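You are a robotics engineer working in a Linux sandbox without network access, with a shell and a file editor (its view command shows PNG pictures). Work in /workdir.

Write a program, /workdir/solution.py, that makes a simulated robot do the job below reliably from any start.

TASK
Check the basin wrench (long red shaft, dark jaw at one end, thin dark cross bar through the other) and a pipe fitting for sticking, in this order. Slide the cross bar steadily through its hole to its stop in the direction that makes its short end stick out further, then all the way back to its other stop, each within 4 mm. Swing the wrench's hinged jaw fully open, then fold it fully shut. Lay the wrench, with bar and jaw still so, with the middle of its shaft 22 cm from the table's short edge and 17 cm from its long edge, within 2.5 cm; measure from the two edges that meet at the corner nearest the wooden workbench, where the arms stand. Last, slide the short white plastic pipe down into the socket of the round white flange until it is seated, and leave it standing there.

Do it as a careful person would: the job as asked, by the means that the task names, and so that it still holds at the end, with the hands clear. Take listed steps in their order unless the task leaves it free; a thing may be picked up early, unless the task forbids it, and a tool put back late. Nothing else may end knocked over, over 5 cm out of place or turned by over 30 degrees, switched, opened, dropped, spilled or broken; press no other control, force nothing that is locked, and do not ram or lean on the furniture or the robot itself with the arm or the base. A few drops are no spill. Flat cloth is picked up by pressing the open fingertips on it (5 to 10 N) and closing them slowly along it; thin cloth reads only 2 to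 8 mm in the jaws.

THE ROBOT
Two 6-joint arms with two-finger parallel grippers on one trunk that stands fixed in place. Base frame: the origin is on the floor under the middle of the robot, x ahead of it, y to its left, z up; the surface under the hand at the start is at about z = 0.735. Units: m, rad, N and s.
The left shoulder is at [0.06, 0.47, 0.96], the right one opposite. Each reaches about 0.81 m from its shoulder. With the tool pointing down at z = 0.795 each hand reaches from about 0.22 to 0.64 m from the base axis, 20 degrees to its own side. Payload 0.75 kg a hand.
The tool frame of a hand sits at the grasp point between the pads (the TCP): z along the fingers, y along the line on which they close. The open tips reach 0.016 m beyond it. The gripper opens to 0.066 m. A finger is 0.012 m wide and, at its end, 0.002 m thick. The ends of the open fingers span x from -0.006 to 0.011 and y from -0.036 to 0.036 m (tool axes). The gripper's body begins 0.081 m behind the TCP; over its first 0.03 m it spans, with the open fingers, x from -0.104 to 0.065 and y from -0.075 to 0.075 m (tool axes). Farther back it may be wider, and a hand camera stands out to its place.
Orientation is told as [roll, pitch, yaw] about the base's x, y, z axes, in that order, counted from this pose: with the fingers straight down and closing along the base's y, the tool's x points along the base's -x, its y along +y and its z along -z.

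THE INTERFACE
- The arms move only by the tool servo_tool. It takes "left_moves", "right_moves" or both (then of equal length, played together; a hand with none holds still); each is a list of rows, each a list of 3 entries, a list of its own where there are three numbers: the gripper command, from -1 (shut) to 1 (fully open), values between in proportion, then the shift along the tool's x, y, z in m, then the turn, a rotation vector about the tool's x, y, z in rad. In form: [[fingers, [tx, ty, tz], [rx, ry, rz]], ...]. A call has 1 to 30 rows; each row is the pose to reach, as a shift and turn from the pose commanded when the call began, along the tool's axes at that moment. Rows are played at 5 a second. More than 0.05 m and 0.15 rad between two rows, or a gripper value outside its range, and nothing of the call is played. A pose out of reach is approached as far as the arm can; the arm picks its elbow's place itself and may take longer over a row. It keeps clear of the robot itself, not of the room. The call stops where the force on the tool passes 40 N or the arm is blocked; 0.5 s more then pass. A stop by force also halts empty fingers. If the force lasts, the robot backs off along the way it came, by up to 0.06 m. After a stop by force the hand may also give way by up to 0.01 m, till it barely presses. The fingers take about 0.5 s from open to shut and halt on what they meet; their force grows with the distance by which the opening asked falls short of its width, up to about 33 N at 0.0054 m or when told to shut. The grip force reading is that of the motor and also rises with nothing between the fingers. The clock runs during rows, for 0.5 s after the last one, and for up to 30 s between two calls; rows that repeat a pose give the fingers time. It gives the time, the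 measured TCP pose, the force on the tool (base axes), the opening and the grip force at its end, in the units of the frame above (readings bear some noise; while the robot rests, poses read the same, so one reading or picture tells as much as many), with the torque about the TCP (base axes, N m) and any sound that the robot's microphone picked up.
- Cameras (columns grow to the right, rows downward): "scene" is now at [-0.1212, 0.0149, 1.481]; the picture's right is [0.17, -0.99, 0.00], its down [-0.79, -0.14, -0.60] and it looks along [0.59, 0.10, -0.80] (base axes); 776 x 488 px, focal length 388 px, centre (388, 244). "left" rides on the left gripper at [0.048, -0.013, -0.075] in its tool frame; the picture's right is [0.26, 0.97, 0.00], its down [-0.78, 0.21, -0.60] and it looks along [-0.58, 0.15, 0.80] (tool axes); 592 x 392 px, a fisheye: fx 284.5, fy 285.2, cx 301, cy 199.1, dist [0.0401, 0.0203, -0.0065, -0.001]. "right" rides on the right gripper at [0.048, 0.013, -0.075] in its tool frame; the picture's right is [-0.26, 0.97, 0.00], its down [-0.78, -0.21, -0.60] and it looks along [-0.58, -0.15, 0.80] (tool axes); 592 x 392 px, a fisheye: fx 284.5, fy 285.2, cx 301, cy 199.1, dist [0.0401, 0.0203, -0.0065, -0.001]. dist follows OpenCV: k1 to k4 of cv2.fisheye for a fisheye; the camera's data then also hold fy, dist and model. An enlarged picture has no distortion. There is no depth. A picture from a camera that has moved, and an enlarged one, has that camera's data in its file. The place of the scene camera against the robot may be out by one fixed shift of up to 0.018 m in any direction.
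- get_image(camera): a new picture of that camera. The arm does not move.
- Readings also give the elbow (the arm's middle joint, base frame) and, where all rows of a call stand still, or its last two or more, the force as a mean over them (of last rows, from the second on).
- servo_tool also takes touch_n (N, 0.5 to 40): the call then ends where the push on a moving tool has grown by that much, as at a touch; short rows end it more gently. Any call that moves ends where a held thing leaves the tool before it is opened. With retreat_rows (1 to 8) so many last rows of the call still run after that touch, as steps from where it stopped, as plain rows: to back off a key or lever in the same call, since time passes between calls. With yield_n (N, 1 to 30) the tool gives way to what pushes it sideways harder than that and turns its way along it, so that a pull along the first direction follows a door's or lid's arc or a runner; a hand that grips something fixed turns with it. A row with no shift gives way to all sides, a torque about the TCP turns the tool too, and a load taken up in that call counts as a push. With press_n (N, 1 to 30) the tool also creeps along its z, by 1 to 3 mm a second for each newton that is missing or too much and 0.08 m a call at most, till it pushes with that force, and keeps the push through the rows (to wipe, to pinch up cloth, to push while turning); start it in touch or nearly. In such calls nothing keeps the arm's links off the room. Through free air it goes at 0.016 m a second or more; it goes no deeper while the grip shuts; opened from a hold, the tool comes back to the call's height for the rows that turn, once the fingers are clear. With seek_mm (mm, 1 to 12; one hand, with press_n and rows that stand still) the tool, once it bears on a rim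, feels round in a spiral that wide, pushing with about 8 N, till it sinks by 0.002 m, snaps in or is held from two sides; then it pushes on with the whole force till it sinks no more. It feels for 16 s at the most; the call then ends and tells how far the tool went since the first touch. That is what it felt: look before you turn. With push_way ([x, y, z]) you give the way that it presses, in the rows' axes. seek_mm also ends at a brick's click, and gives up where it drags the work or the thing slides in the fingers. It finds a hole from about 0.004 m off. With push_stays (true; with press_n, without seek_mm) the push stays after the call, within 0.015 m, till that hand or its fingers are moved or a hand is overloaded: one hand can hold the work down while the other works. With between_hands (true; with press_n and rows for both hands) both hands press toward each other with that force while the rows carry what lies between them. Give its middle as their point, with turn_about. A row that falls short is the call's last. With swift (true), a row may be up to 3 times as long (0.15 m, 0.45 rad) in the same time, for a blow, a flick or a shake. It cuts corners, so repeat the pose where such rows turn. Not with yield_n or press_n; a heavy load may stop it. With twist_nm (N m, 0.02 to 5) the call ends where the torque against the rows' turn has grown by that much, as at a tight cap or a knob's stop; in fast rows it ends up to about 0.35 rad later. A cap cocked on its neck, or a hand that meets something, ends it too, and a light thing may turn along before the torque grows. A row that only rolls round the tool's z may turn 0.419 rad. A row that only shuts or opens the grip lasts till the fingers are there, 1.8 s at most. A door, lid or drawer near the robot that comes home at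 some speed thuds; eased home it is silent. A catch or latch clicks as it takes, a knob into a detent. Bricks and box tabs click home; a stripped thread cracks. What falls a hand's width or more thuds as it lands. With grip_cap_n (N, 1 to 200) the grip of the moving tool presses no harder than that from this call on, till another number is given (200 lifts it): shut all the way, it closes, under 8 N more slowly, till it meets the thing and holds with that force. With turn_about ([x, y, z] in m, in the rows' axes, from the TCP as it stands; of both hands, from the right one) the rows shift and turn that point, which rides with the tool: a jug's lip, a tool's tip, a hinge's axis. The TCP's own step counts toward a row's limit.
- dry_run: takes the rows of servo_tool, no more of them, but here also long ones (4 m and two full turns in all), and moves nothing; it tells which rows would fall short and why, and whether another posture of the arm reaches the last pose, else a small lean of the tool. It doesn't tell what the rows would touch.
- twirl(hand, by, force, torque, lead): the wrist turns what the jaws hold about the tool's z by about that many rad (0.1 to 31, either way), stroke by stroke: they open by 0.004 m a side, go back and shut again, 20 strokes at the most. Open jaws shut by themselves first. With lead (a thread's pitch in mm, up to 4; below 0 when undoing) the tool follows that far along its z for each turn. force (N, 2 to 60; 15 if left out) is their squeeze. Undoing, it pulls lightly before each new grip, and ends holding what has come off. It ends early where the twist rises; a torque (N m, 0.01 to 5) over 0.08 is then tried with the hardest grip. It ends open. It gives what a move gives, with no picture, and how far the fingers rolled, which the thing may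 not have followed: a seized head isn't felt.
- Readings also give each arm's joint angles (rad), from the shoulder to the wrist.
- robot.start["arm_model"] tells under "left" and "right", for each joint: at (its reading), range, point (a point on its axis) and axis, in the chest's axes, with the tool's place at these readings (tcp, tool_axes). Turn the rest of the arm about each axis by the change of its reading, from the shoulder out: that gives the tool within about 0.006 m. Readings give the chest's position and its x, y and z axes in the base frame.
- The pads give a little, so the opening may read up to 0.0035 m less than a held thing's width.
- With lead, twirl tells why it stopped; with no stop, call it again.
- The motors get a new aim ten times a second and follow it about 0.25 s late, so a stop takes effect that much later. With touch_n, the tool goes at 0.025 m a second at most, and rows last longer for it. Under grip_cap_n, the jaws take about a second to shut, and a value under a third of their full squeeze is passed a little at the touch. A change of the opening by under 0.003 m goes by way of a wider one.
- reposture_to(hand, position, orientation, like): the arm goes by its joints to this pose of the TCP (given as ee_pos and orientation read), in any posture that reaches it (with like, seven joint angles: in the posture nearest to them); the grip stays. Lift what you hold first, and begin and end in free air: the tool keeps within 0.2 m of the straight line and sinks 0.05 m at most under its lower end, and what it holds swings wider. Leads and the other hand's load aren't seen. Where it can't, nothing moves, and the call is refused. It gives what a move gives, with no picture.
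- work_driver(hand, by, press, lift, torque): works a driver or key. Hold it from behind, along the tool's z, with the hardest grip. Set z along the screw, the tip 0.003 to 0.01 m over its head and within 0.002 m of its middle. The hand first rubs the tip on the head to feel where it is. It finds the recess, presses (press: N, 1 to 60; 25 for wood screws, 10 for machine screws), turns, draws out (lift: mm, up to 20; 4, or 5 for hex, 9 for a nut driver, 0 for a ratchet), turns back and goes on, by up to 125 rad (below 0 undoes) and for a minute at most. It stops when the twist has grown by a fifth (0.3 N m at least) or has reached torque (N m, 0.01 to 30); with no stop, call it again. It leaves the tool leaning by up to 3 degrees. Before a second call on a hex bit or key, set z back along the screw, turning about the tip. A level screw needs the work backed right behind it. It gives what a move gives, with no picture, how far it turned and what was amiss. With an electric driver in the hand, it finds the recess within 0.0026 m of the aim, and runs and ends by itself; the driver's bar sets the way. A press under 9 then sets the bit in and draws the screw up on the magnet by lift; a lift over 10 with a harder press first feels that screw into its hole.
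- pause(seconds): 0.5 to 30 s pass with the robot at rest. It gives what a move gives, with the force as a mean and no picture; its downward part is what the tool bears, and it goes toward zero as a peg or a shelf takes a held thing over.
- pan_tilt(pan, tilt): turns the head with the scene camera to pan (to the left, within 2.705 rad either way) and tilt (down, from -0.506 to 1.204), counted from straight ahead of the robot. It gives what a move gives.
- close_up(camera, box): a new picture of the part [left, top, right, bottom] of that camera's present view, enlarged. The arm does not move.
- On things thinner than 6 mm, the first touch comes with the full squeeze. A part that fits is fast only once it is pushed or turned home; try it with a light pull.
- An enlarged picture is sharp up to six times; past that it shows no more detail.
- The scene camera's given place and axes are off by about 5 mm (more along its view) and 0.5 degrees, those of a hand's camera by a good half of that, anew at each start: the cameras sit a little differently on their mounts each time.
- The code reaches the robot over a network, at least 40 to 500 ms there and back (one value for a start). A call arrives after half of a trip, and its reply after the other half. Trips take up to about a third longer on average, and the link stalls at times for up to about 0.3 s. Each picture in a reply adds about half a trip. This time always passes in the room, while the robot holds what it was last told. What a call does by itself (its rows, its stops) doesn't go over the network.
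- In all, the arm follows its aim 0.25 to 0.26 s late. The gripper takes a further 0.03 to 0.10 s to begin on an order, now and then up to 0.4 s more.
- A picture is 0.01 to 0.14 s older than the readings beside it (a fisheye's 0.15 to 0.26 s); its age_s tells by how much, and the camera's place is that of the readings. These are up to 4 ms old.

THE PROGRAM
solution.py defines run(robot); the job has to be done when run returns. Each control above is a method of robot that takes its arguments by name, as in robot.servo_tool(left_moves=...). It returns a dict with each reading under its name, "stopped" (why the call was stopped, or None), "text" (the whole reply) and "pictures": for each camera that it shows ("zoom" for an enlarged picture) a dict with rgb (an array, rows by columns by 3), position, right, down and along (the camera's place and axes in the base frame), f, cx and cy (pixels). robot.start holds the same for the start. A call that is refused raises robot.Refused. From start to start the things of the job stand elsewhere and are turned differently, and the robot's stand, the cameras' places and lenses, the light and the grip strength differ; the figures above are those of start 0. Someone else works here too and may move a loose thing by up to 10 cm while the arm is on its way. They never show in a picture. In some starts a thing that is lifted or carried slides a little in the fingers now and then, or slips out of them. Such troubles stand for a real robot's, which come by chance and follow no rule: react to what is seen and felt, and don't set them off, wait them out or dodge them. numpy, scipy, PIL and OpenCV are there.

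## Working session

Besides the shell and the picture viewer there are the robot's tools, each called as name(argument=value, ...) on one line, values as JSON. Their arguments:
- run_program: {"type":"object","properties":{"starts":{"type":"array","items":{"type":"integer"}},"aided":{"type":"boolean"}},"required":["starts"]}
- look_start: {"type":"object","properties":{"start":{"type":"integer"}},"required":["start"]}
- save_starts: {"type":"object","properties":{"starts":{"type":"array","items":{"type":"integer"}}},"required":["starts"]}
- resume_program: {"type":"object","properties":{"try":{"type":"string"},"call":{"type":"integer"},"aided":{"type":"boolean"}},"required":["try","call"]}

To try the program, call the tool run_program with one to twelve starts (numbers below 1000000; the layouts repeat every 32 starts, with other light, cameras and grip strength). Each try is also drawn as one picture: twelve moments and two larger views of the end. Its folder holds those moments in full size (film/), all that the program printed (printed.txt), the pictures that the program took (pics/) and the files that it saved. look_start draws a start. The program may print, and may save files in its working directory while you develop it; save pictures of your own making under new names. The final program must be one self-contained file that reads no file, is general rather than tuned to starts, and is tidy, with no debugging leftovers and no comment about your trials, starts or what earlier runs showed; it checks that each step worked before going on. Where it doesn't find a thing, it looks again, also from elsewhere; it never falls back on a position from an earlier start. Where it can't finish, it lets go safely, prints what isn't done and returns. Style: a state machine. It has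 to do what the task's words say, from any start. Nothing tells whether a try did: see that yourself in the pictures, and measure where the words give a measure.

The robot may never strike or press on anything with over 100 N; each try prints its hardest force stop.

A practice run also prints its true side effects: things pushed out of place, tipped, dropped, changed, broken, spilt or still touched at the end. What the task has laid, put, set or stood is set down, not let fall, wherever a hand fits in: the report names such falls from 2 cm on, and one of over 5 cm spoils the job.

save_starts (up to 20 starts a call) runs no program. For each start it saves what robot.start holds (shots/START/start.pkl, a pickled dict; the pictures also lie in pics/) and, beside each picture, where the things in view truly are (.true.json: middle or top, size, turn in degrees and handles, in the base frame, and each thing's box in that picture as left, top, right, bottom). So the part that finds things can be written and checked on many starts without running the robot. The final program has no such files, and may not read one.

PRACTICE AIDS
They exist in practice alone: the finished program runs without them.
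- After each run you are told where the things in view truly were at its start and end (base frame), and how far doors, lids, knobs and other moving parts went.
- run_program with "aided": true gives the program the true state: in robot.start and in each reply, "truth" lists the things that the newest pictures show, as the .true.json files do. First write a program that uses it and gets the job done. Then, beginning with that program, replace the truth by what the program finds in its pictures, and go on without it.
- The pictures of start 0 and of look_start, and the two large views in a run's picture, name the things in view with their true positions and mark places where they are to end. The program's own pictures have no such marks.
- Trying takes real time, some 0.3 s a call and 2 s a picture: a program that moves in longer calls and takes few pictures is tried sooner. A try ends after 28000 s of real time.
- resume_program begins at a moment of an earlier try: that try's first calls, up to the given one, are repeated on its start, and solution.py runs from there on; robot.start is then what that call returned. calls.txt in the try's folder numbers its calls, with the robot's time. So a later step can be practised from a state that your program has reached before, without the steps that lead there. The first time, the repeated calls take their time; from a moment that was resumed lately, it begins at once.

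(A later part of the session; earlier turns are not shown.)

View /workdir/scratch/a.png

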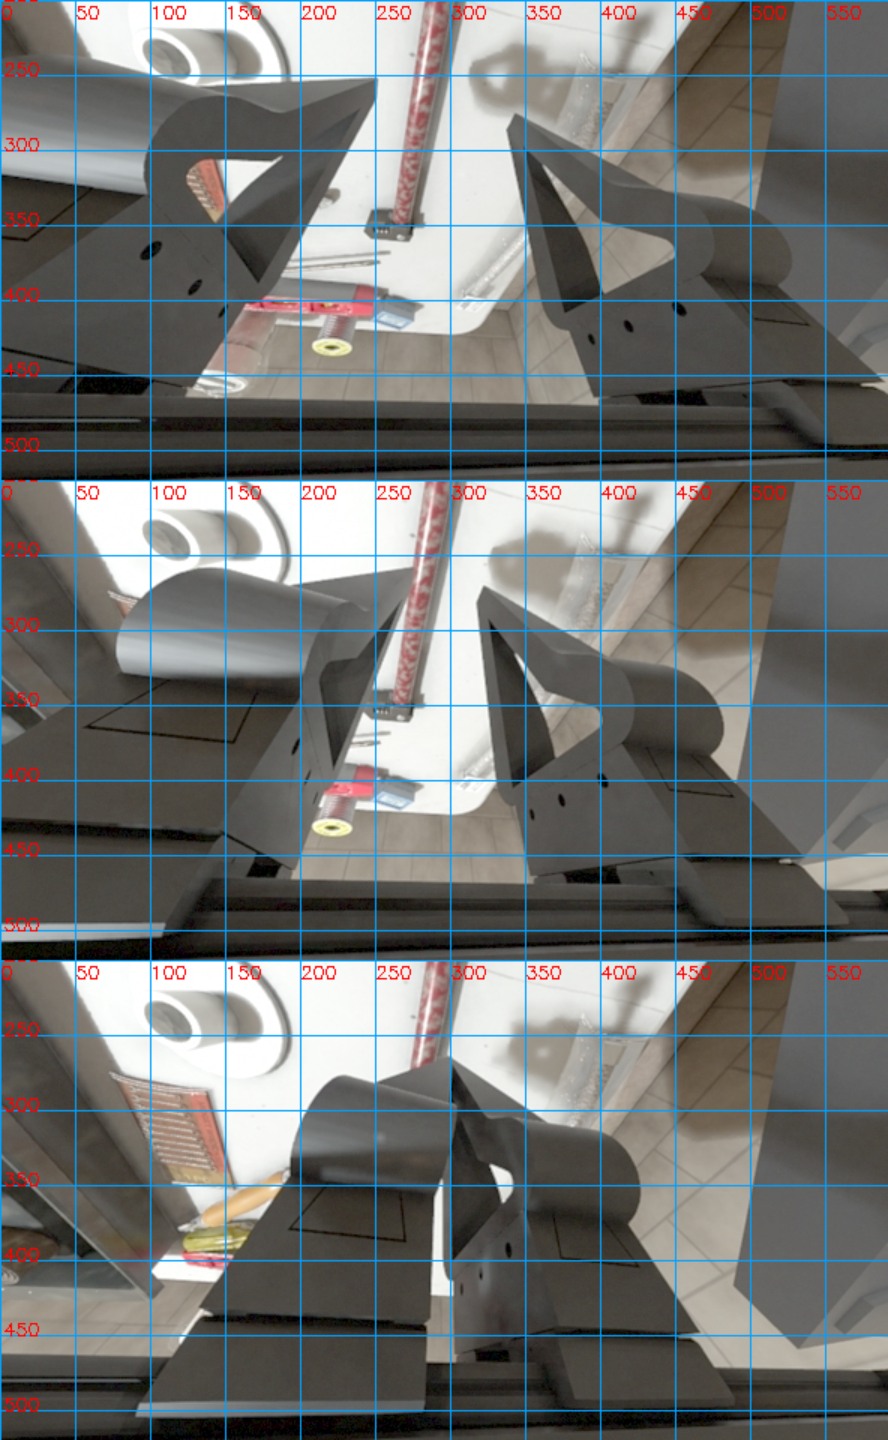

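```bash
cd /workdir; ls; ls tools scratch runs; wc -l tools/*.py; cat tools/base.py tools/kin.py
```

```text
pics
runs
scratch
shots
solution.py
start0
tools
runs:
002_start1
004_start28
005_start5
006_start0
007_start28
008_start28
008_start4
008_start5
009_start4
009_start9
010_start24
010_start9

scratch:
008_start28.png
008_start28_ba.pkl
008_start28_fit.pkl
008_start4.png
008_start4_ba.pkl
008_start4_fit.pkl
008_start5_ba.pkl
a.png
a3.py
b.png
ba.py
c1.py
e1.py
e2.py
e3.py
e4.py
f1.py
f2.py
g1.py
m0.png
m1.png
m2.png
m3.png
o1.py
o28.txt
o4.txt
o5.txt

tools:
base.py
eng.py
kin.py
load.py
models.py
mont.py
tab.py
   66 tools/base.py
  122 tools/eng.py
   23 tools/kin.py
   15 tools/load.py
   49 tools/models.py
    8 tools/mont.py
   14 tools/tab.py
  297 total
import numpy as np, cv2
from scipy.spatial.transform import Rotation as Rot
DOWN=np.diag([-1.0,1.0,-1.0])
def unit(v):
    v=np.asarray(v,float); return v/np.linalg.norm(v)
def rot(axis,ang): return Rot.from_rotvec(unit(axis)*ang).as_matrix()
def Rz(a): return rot([0,0,1],a)
def pose_of(r,h):
    return np.array(r[h+'_ee_pos'],float), Rot.from_euler('xyz',r[h+'_orientation']).as_matrix()@DOWN
class Cam:
    def __init__(s,d):
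        s.d=d; s.rgb=d.get('rgb'); s.p=np.array(d['position'],float)
        M=np.array([d['right'],d['down'],d['along']],float).T
        u,_,vt=np.linalg.svd(M); s.R=u@vt
        s.f=np.array([d['f'],d.get('fy',d['f'])],float); s.c=np.array([d['cx'],d['cy']],float)
        s.k=np.array(d['dist'],float) if d.get('model')=='fisheye' else None
    def project(s,P):
        q=(np.asarray(P,float)-s.p)@s.R
        if s.k is None: return q[...,:2]/q[...,2:3]*s.f+s.c
        r=np.hypot(q[...,0],q[...,1])+1e-12; t=np.arctan2(r,q[...,2]); t2=t*t
        d=t*(1+t2*(s.k[0]+t2*(s.k[1]+t2*(s.k[2]+t2*s.k[3]))))
        return q[...,:2]*(d/r)[...,None]*s.f+s.c
    def ray(s,uv):
        m=(np.asarray(uv,float)-s.c)/s.f
        if s.k is None: q=np.concatenate([m,np.ones(m.shape[:-1]+(1,))],-1)
        else:
            d=np.linalg.norm(m,axis=-1)+1e-12; t=d.copy()
            for _ in range(12):
                t2=t*t; t=d/(1+t2*(s.k[0]+t2*(s.k[1]+t2*(s.k[2]+t2*s.k[3]))))
            q=np.concatenate([m*(np.sin(t)/d)[...,None],np.cos(t)[...,None]],-1)
        q=q/np.linalg.norm(q,axis=-1,keepdims=True)
        return q@s.R.T
    def hit(s,uv,z):
        d=s.ray(uv); return s.p+d*((z-s.p[2])/d[...,2])[...,None]
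    def box(s,P,m=0):
        uv=s.project(P); return [int(x) for x in (*(uv.min(0)-m),*(uv.max(0)+m+1))]
def ortho(cam,o,ex,ey,xr,yr,res):
    xs=np.arange(xr[0],xr[1],res); ys=np.arange(yr[1],yr[0],-res)
    P=np.asarray(o)+xs[None,:,None]*np.asarray(ex)+ys[:,None,None]*np.asarray(ey)
    uv=cam.project(P).astype(np.float32)
    return cv2.remap(cam.rgb,uv[...,0],uv[...,1],cv2.INTER_LINEAR)
class Bot:
    def __init__(s,robot): s.r=robot; s.last=robot.start; s.grip={'left':1.0,'right':1.0}
    def pose(s,h): return pose_of(s.last,h)
    def call(s,name,**kw):
        r=getattr(s.r,name)(**kw)
        if 'left_ee_pos' in r: s.last=r
        return r
    def rows(s,h,p,R,grip=None,step=0.03,astep=0.12,hold=0):
        p0,R0=s.pose(h); g=s.grip[h] if grip is None else grip; s.grip[h]=g
        d=R0.T@(np.asarray(p)-p0); w=Rot.from_matrix(R0.T@R).as_rotvec()
        n=int(min(30-hold,max(1,np.ceil(np.linalg.norm(d)/step),np.ceil(np.linalg.norm(w)/astep))))
        return [[g,(d*i/n).tolist(),(w*i/n).tolist()] for i in list(range(1,n+1))+[n]*hold]
    def move(s,h,p,R,grip=None,step=0.03,astep=0.12,hold=0,**kw):
        return s.call('servo_tool',**{h+'_moves':s.rows(h,p,R,grip,step,astep,hold)},**kw)
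    def shift(s,h,d,grip=None,step=0.03,**kw):
        p,R=s.pose(h); return s.move(h,p+np.asarray(d),R,grip,step,**kw)
    def fingers(s,h,g,n=3,**kw):
        s.grip[h]=g; return s.call('servo_tool',**{h+'_moves':[[g,[0,0,0],[0,0,0]]]*n},**kw)
    def img(s,c): return Cam(s.r.get_image(camera=c)['pictures'][c])
    def zoom(s,c,box): return Cam(s.r.close_up(camera=c,box=[int(b) for b in box])['pictures']['zoom'])
    def show(s,h,tag=''):
        r=s.last; print(tag,'t',r['t'],'p',r[h+'_ee_pos'],'o',r[h+'_orientation'],'F',r[h+'_force'],'T',r[h+'_ft_torque'],'w',r[h+'_grip_width'],r[h+'_grasp_force'],'stop',r['stopped'])
    def truth(s,name,r=None):
        for t in (r or s.last).get('truth',[]):
            if t['name']==name: return t
JOINTS=[0,1,3,4,5,6]
class Chain:
    def __init__(s,model,chest=(0,0,0.96)):
        s.at=np.array(model['at'])[JOINTS]; s.range=np.array(model['range'])[JOINTS]
        s.point=np.array(model['point'])[JOINTS]+chest; s.axis=np.array([unit(a) for a in np.array(model['axis'])[JOINTS]])
        u,_,vt=np.linalg.svd(np.array(model['tool_axes']).T); s.tool=frame(u@vt,np.array(model['tcp'])+chest)
    def fk(s,q):
        T=np.eye(4); pts=[]; axes=[]
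        for a,p,d in zip(s.axis,s.point,q-s.at):
            pts.append(apply(T,p)); axes.append(T[:3,:3]@a)
            R=cv2.Rodrigues(a*d)[0]; T=T@frame(R,p-R@p)
        T=T@s.tool; pts=np.array(pts); axes=np.array(axes)
        return T,np.vstack([np.cross(axes,T[:3,3]-pts).T,axes.T]),pts
def gap(A,B):
    """shift and turn (world axes) from A to B"""
    return np.r_[B[:3,3]-A[:3,3],Rot.from_matrix(B[:3,:3]@A[:3,:3].T).as_rotvec()]
def ik(ch,T,q,n=30):
    q=np.array(q,float)
    for _ in range(n):
        A,J,_=ch.fk(q); e=gap(A,T)
        if np.abs(e).max()<1e-6: break
        d=J.T@np.linalg.solve(J@J.T+1e-5*np.eye(6),e); q+=d*min(1,0.4/np.abs(d).max())
    return q
```

```bash
cd /workdir; cat tools/eng.py tools/models.py tools/load.py; cat scratch/ba.py
```

```text
def frame(R=np.eye(3), p=(0, 0, 0)):
    T = np.eye(4)
    T[:3, :3], T[:3, 3] = R, p
    return T
def apply(T, P):
    return np.asarray(P, float) @ T[:3, :3].T + T[:3, 3]
def inv(T):
    return frame(T[:3, :3].T, -T[:3, :3].T @ T[:3, 3])
def nudge(T, x):
    """T shifted by x[:3] and turned about its own origin by x[3:6], both in world axes."""
    return frame(cv2.Rodrigues(np.array(x[3:6], float))[0] @ T[:3, :3], T[:3, 3] + x[:3])
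def ring(centre, axis, radius, n=32):
    a = unit(axis); u = unit(np.cross(a, [0, 0, 1] if abs(a[2]) < 0.9 else [1, 0, 0])); v = np.cross(a, u)
    t = np.linspace(0, 2 * np.pi, n, endpoint=False)[:, None]
    return np.asarray(centre, float) + radius * (np.cos(t) * u + np.sin(t) * v)
def rod(a, b, radius, n=32):
    d = np.subtract(b, a)
    return np.vstack([ring(a, d, radius, n), ring(b, d, radius, n)])
def prism(outline, z0, z1):
    return np.array([(x, y, z) for x, y in outline for z in (z0, z1)], float)
def depth_in(hull, q):
    """How far the 2D points q lie inside the convex polygon (negative outside)."""
    e = np.roll(hull, -1, 0) - hull
    e /= np.linalg.norm(e, axis=1, keepdims=True) + 1e-12
    d = q[:, None] - hull
    return (e[:, 0] * d[..., 1] - e[:, 1] * d[..., 0]).min(1)
def along_polygon(V, step):
    E = np.roll(V, -1, 0) - V
    L = np.linalg.norm(E, axis=1); c = np.r_[0, np.cumsum(L)]
    s = np.arange(step / 2, c[-1], step); i = np.searchsorted(c, s, 'right') - 1
    T = E[i] / L[i, None]
    return V[i] + T * (s - c[i])[:, None], T
def flat(cam, P):
    q = (P - cam.p) @ cam.R
    return q[:, :2] / np.maximum(q[:, 2:], 0.02 * np.linalg.norm(q, axis=1, keepdims=True))
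def outline(cam, bodies, poses, hidden=()):
    """Points on the visible edges: body index, point, tangent (body frame), kind."""
    solids = []
    for b, (parts, T) in enumerate(zip(bodies, poses)):
        for V, kind, step, solid in parts:
            q = flat(cam, apply(T, V))
            i = cv2.convexHull(q.astype(np.float32), returnPoints=False).ravel()
            solids.append((b, V[i], q[i], kind, step, solid))
    out = []
    for n, (b, V, q, kind, step, solid) in enumerate(solids):
        if not step: continue
        P, T = along_polygon(V, step)
        W = apply(poses[b], P); w = flat(cam, W)
        ok = (W - cam.p) @ cam.R[:, 2] > 0.03
        for m, other in enumerate(solids):
            if m != n and other[5] and (solid or other[0] > b):
                ok &= depth_in(other[2], w) < -2e-4
        for h in hidden: ok &= depth_in(h, w) < -0.01
        out.append(np.c_[np.full(len(P), b), P, T, np.full(len(P), kind)][ok])
    S = np.vstack(out)
    return S
RED, DARK, PALE = 0, 1, 2
def features(cam):
    if not hasattr(cam, 'feat'):
        L = np.log(cv2.GaussianBlur(cam.rgb.astype(np.float32), (0, 0), 1.0) + 6)
        red = L[..., 0] - L[..., 1]; lum = L.mean(2)
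        cam.feat = np.dstack([red / 0.06, -lum / 0.025, lum / 0.006])
    return cam.feat
def placed(S, poses, ahead=0.0):
    W = np.empty((len(S), 3))
    for b, T in enumerate(poses):
        m = S[:, 0] == b
        W[m] = apply(T, S[m, 1:4] + ahead * S[m, 4:7])
    return W
def find_edges(cam, S, poses, reach, keep=6):
    W = placed(S, poses); uv = cam.project(W)
    t = cam.project(placed(S, poses, 0.001)) - uv
    n = np.c_[t[:, 1], -t[:, 0]] / (np.linalg.norm(t, axis=1, keepdims=True) + 1e-9)
    H, Wd = cam.rgb.shape[:2]
    ok = (uv > 3).all(1) & (uv < [Wd - 4, H - 4]).all(1)
    S, W, uv, t, n = S[ok], W[ok], uv[ok], t[ok], n[ok]
    if not len(S): return None
    px = cam.f[0] / ((W - cam.p) @ cam.R[:, 2]) if cam.k is None else cam.f[0] / np.linalg.norm(W - cam.p, axis=1)
    m = int(np.clip(reach * np.median(px), 4, 90)); d = np.arange(-m - 2, m + 3)
    kind = S[:, 7].astype(int); F = features(cam); prof = 0
    for k in np.linspace(-1, 1, 7):
        q = ((uv + t * k * np.where(kind == RED, 4.0, 0.8)[:, None])[:, None] + d[None, :, None] * n[:, None]).astype(np.float32)
        prof = prof + cv2.remap(F, q[..., 0], q[..., 1], cv2.INTER_LINEAR, borderMode=cv2.BORDER_REPLICATE)[np.arange(len(S)), :, kind] / 7
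    g = (prof[:, :-2] - prof[:, 2:]) / 2
    g = np.where((kind == PALE)[:, None], np.abs(g), g)
    a, b, c = g[:, :-2], g[:, 1:-1], g[:, 2:]
    peak = (b > a) & (b >= c) & (b > 0.3)
    strength = np.where(peak, b * b / (1 + b * b), 0)
    at = d[2:-2] + np.where(peak, 0.5 * (a - c) / np.minimum(a - 2 * b + c, -1e-6), 0)
    best = np.argsort(-strength, 1)[:, :keep]
    return S, uv, n, px, np.take_along_axis(at, best, 1), np.take_along_axis(strength, best, 1)
def fit_edges(cams, bodies, poses_of, x0, spread, reaches, prior=None, hidden=None):
    """Moves the model till its outline lies on the pictures' edges."""
    x = np.array(x0, float); spread = np.asarray(spread, float); prior = x.copy() if prior is None else np.asarray(prior, float)
    free = np.flatnonzero(spread > 0)
    info = None
    for reach in reaches:
        poses = poses_of(x); rows = []
        moved = [poses_of(x + 1e-5 * (np.arange(len(x)) == j)) for j in free]
        for v, cam in enumerate(cams):
            S = outline(cam, bodies, poses[v], getattr(cam, 'hidden', ()))
            found = find_edges(cam, S, poses[v], reach) if len(S) else None
            if found is None: continue
            S, uv, n, px, at, strength = found
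            J = np.stack([((cam.project(placed(S, m[v])) - uv) * n).sum(1) / 1e-5 for m in moved], 1)
            rows.append((J, at, strength, px, np.c_[np.full(len(S), v), S], uv, n))
        if not rows: return x, None
        J, at, strength, px, S, uv, n = (np.concatenate(c) for c in zip(*rows))
        dx = np.zeros(len(free)); A0 = np.diag(spread[free] ** -2.0)
        for s in np.geomspace(reach / 2, max(reach / 10, 0.0002), 14):
            sig = np.maximum(s * px, 0.8)
            w = strength * np.exp(-0.5 * ((at - (J @ dx)[:, None]) / sig[:, None]) ** 2)
            w /= w.sum(1, keepdims=True) + 0.15
            ws = w.sum(1); k = 0.3 / sig ** 2
            A = A0 + J.T @ (J * (ws * k)[:, None])
            dx = np.linalg.solve(A, J.T @ ((w * at).sum(1) * k) + A0 @ (prior - x)[free])
        x[free] += dx
        tol = np.maximum(0.0006 * px, 1.5)
        hit = (strength * (np.abs(at - (J @ dx)[:, None]) < tol[:, None])).max(1)
        sd = np.zeros(len(x)); sd[free] = np.sqrt(np.diag(np.linalg.inv(A)))
        info = dict(S=S, hit=hit, sd=sd, uv=uv + n * (J @ dx)[:, None])
    return x, info
WD=dict(r=0.009,x0=-0.14,x1=0.126,hx=-0.125,br=0.0045,capr=0.0062,capy=-0.027,capl=0.005,bs=0.040,tipy=0.098,tipx=-0.017,
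        px=0.141,py=0.0035,jh=0.009,j1=0.008,j2=0.008,j3=-0.033,j4=-0.039,j5=0.0,j6=-0.016,j7=-0.021,j8=-0.003,bx0=0.125,bx1=0.139,by=0.0095,bh=0.010)
def wrench_bodies(d=WD):
    D=type('D',(),d)
    shaft=[(rod([D.x0,0,0],[D.x1,0,0],D.r),RED,0.003,True),
           (prism([(D.bx0,-D.by),(D.bx1,-D.by),(D.bx1,D.by),(D.bx0,D.by)],-D.bh,D.bh),DARK,0.0015,True)]
    t=np.linspace(0,1,5)
    pts=[[D.hx,D.capy+D.capl,0]]+[[D.hx+D.tipx*k**1.6,D.bs+(D.tipy-D.bs)*k,0] for k in t]
    bar=[(rod(a,b,D.br,16),DARK,0.002,True) for a,b in zip(pts,pts[1:])]+[(rod([D.hx,D.capy,0],[D.hx,D.capy+D.capl,0],D.capr,16),DARK,0.001,True)]
    jaw=[(prism([(D.j1,D.j2),(D.j1,D.j3),(D.j5,D.j4),(D.j8,D.j4),(D.j8,D.j2)],-D.jh,D.jh),DARK,0.0015,True),
         (prism([(D.j5,D.j4),(D.j6,D.j4),(D.j6,D.j7),(D.j5,D.j7)],-D.jh,D.jh),DARK,0.0015,True)]
    return [shaft,bar,jaw]
def wrench_poses(T,slide,angle,d=WD):
    return [T,T@frame(p=[0,-slide,0]),T@frame(Rz(angle),[d['px'],d['py'],0])]
def draw(cam,info,v=0,scale=1):
    im=cv2.resize(cam.rgb,None,fx=scale,fy=scale)
    for s,h,uv in zip(info['S'],info['hit'],info['uv']):
        if s[0]==v: cv2.circle(im,tuple(((uv+0.5)*scale*8-4).astype(int).tolist()),10,(0,255,0) if h>0.4 else (0,80,255),-1,cv2.LINE_AA,3)
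    return im
def rectify(cam, plane, half, res):
    """The picture as seen straight from above on the xy plane of the frame, and where it is valid."""
    xs=np.arange(-half[0],half[0]+res/2,res); ys=np.arange(-half[1],half[1]+res/2,res)
    X,Y=np.meshgrid(xs,ys); P=apply(plane,np.dstack([X,Y,0*X]))
    uv=cam.project(P).astype(np.float32); H,W=cam.rgb.shape[:2]
    ok=((P-cam.p)@cam.R[:,2]>0.02)&(uv>1).all(2)&(uv<[W-2,H-2]).all(2)
    px=res*cam.f[0]/np.linalg.norm(plane[:3,3]-cam.p)
    src=cv2.GaussianBlur(cam.rgb,(0,0),max(0.3,0.35*px))
    return cv2.remap(src,uv[...,0],uv[...,1],cv2.INTER_LINEAR).astype(np.float32),ok,np.dstack([X,Y])
def coarse_wrench(cam,plane,half,yaws,scales,slide=0.008,angle=0):
    res=0.0025
    im,ok,XY=rectify(cam,plane,half,res)
    L=np.log(im+6); lum=L.mean(2); top=np.percentile(lum[ok],85); white=ok&(lum>top-0.2)
    red=L[...,0]-L[...,1]; red=np.clip((red-np.median(red[white])-0.1)/0.35,0,1)*ok
    dark=np.clip((top-lum-0.4)/0.7,0,1)*ok
    B=wrench_bodies(); best=[]
    for s in scales:
        for yaw in yaws:
            n=int(0.185*s/res); m=np.zeros((2,2*n+1,2*n+1),np.uint8)
            for parts,T in zip(B,wrench_poses(frame(Rz(yaw)),slide,angle)):
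                for V,kind,_,_ in parts:
                    cv2.fillConvexPoly(m[kind],cv2.convexHull(((apply(T,V)[:,:2]*s/res+n)*16).astype(np.int32)),255,cv2.LINE_AA,4)
            m=m.astype(np.float32)/255; sc=0
            for t,f in ((m[0],red),(m[1],dark)):
                k=cv2.GaussianBlur(t,(0,0),1.0)-cv2.GaussianBlur(m.sum(0) if f is dark else t,(0,0),5)*(cv2.dilate(t,np.ones((15,15)))>0)
                sc=sc+cv2.filter2D(f.astype(np.float32),-1,k/(k*t).sum(),borderType=cv2.BORDER_CONSTANT)
            i=np.unravel_index(sc.argmax(),sc.shape); best.append((sc[i]/2,s,yaw,XY[i]))
    sc,s,yaw,xy=max(best,key=lambda b:b[0])
    T=plane@frame(Rz(yaw),[*xy,0]); T[:3,3]=cam.p+(T[:3,3]-cam.p)/s
    return T,sc
import json,sys,glob
sys.path.insert(0,'/workdir/tools')
from base import *
def load(path):
    d=json.load(open(path[:-4]+'.json')); d['rgb']=cv2.imread(path)[...,::-1].copy(); return Cam(d)
def save(path,im): cv2.imwrite(path,np.ascontiguousarray(im[...,::-1]) if im.ndim==3 else im)
def grid(ims,cols,w=None):
    if w: ims=[cv2.resize(i,(w,int(i.shape[0]*w/i.shape[1])),interpolation=cv2.INTER_AREA) for i in ims]
    H=max(i.shape[0] for i in ims); W=max(i.shape[1] for i in ims); rows=(len(ims)+cols-1)//cols
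    out=np.zeros((H*rows,W*cols,3),np.uint8)
    for k,i in enumerate(ims):
        if i.ndim==2: i=np.dstack([i]*3)
        out[k//cols*H:k//cols*H+i.shape[0],k%cols*W:k%cols*W+i.shape[1]]=i
    return out
for _f in ('eng','models','kin'): exec(open(f'/workdir/tools/{_f}.py').read())
import sys,pickle,time; sys.path.insert(0,'/workdir/tools')
from load import *
from scipy.optimize import least_squares
np.set_printoptions(suppress=True,linewidth=200)
run=sys.argv[1]
D=pickle.load(open(f'runs/{run}/log.pkl','rb')); L=D['log']; h=L[0]['h']; ch=Chain(D['model'][h])
cams=[Cam(e['z']) for e in L]
G=np.array([cv2.cvtColor(c.rgb,cv2.COLOR_RGB2GRAY) for c in cams])
mask=cv2.dilate((G.max(0)<75).astype(np.uint8),np.ones((11,11)))==0
sift=cv2.SIFT_create(contrastThreshold=0.008); cl=cv2.createCLAHE(3,(6,6))
F=[sift.detectAndCompute(cl.apply(g),mask.astype(np.uint8)) for g in G]

K=np.array([[cams[0].f[0],0,cams[0].c[0]],[0,cams[0].f[1],cams[0].c[1]],[0,0,1]])
bf=cv2.BFMatcher(); M=[]
for i in range(len(L)):
  for j in range(min(i,18)):
    if np.linalg.norm(cams[i].p-cams[j].p)<0.02: continue
    m=[a for a,b in bf.knnMatch(F[i][1],F[j][1],k=2) if a.distance<0.75*b.distance]
    if len(m)<15: continue
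    a=np.array([F[i][0][k.queryIdx].pt for k in m]); b=np.array([F[j][0][k.trainIdx].pt for k in m])
    E,ok=cv2.findEssentialMat(a,b,K,cv2.RANSAC,0.999,0.8); ok=ok.ravel()>0
    if ok.sum()<12: continue
    for u,v in list(zip(a[ok],b[ok]))[::max(1,ok.sum()//80)]: M.append((i,j,*u,*v))
M=np.array(M); print(len(M)); I,J=M[:,0].astype(int),M[:,1].astype(int)
def loc(uv):
    q=np.c_[(uv-cams[0].c)/cams[0].f,np.ones(len(uv))]; return q/np.linalg.norm(q,axis=1,keepdims=True)
A,Bq=loc(M[:,2:4]),loc(M[:,4:6])
q=np.array([e['r'][h+'_joint angles'] for e in L])[:,JOINTS]
Tr=[frame(*pose_of(e['r'],h)[::-1]) for e in L]
print('fk err',np.abs([gap(ch.fk(a)[0],T) for a,T in zip(q,Tr)]).max(0).round(4))
mount=[inv(T)@frame(c.R,c.p) for T,c in zip(Tr,cams)]
def epi(Ts):
    Ts=np.array(Ts); a=np.einsum('nij,nj->ni',Ts[I,:3,:3],A); b=np.einsum('nij,nj->ni',Ts[J,:3,:3],Bq); t=Ts[I,:3,3]-Ts[J,:3,3]
    n1=np.cross(t,a); n2=np.cross(t,b)
    return (n1*b).sum(1)/np.sqrt((n1**2).sum(1)+(n2**2).sum(1))*cams[0].f[0]
def poses(x): return [ch.fk(a+x[:6])[0]@inv(ch.fk(a)[0])@T@nudge(m,x[6:12]) for a,T,m in zip(q,Tr,mount)]
x=np.zeros(12)
for fs in (10,3,1):
    f=least_squares(lambda x:np.r_[epi(poses(x)),x/np.array([.02,.1,.1,.1,.1,.2,.003,.003,.003,.005,.005,.005])*3],x,loss='soft_l1' if fs>1 else 'cauchy',f_scale=fs); x=f.x
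    print('offs',np.degrees(x[:6]).round(2),'mount',(x[6:9]*1000).round(1),np.degrees(x[9:]).round(2),'med',np.median(abs(f.fun)).round(2))

def rep(r): print(' per view',' '.join(f'{np.median(abs(r[(I==i)|(J==i)])):.2f}' for i in range(len(L))))
rep(epi(poses(x)))
def poses2(x,dq): return [ch.fk(a+x[:6]+d)[0]@inv(ch.fk(a)[0])@T@nudge(m,x[6:12]) for a,T,m,d in zip(q,Tr,mount,dq)]
n=len(L)
from scipy.sparse import lil_matrix
y=np.zeros(6*n)
for it in range(6):
    r=epi(poses2(x,y.reshape(-1,6))); Jm=np.zeros((len(r),6*n)); P=poses2(x,y.reshape(-1,6))
    for i in range(n):
        for k in range(6):
            d=y.reshape(-1,6)[i].copy(); d[k]+=1e-5; Q=list(P); Q[i]=ch.fk(q[i]+x[:6]+d)[0]@inv(ch.fk(q[i])[0])@Tr[i]@nudge(mount[i],x[6:12]); Jm[:,i*6+k]=(epi(Q)-r)/1e-5
    w=1/(1+(r/0.5)**2)/0.5**2
    y-=np.linalg.solve(Jm.T@(Jm*w[:,None])+np.eye(6*n)/0.003**2,Jm.T@(w*r)+y/0.003**2)
rep(epi(poses2(x,y.reshape(-1,6))))
for e,d,a,T in list(zip(L,y.reshape(-1,6),q,Tr))[:24]:
    g=gap(ch.fk(a)[0],ch.fk(a+x[:6])[0])
    if len(sys.argv)>2: print(f"{e['tag']:20s} dq",np.degrees(d).round(2),'tcp err',(g[:3]*1000).round(0),np.degrees(g[3:]).round(1))
print('rms dq',np.degrees(y.reshape(-1,6).std(0)).round(2))
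pickle.dump(dict(x=x,T=poses2(x,y.reshape(-1,6))),open(f'scratch/{run}_ba.pkl','wb'))
```

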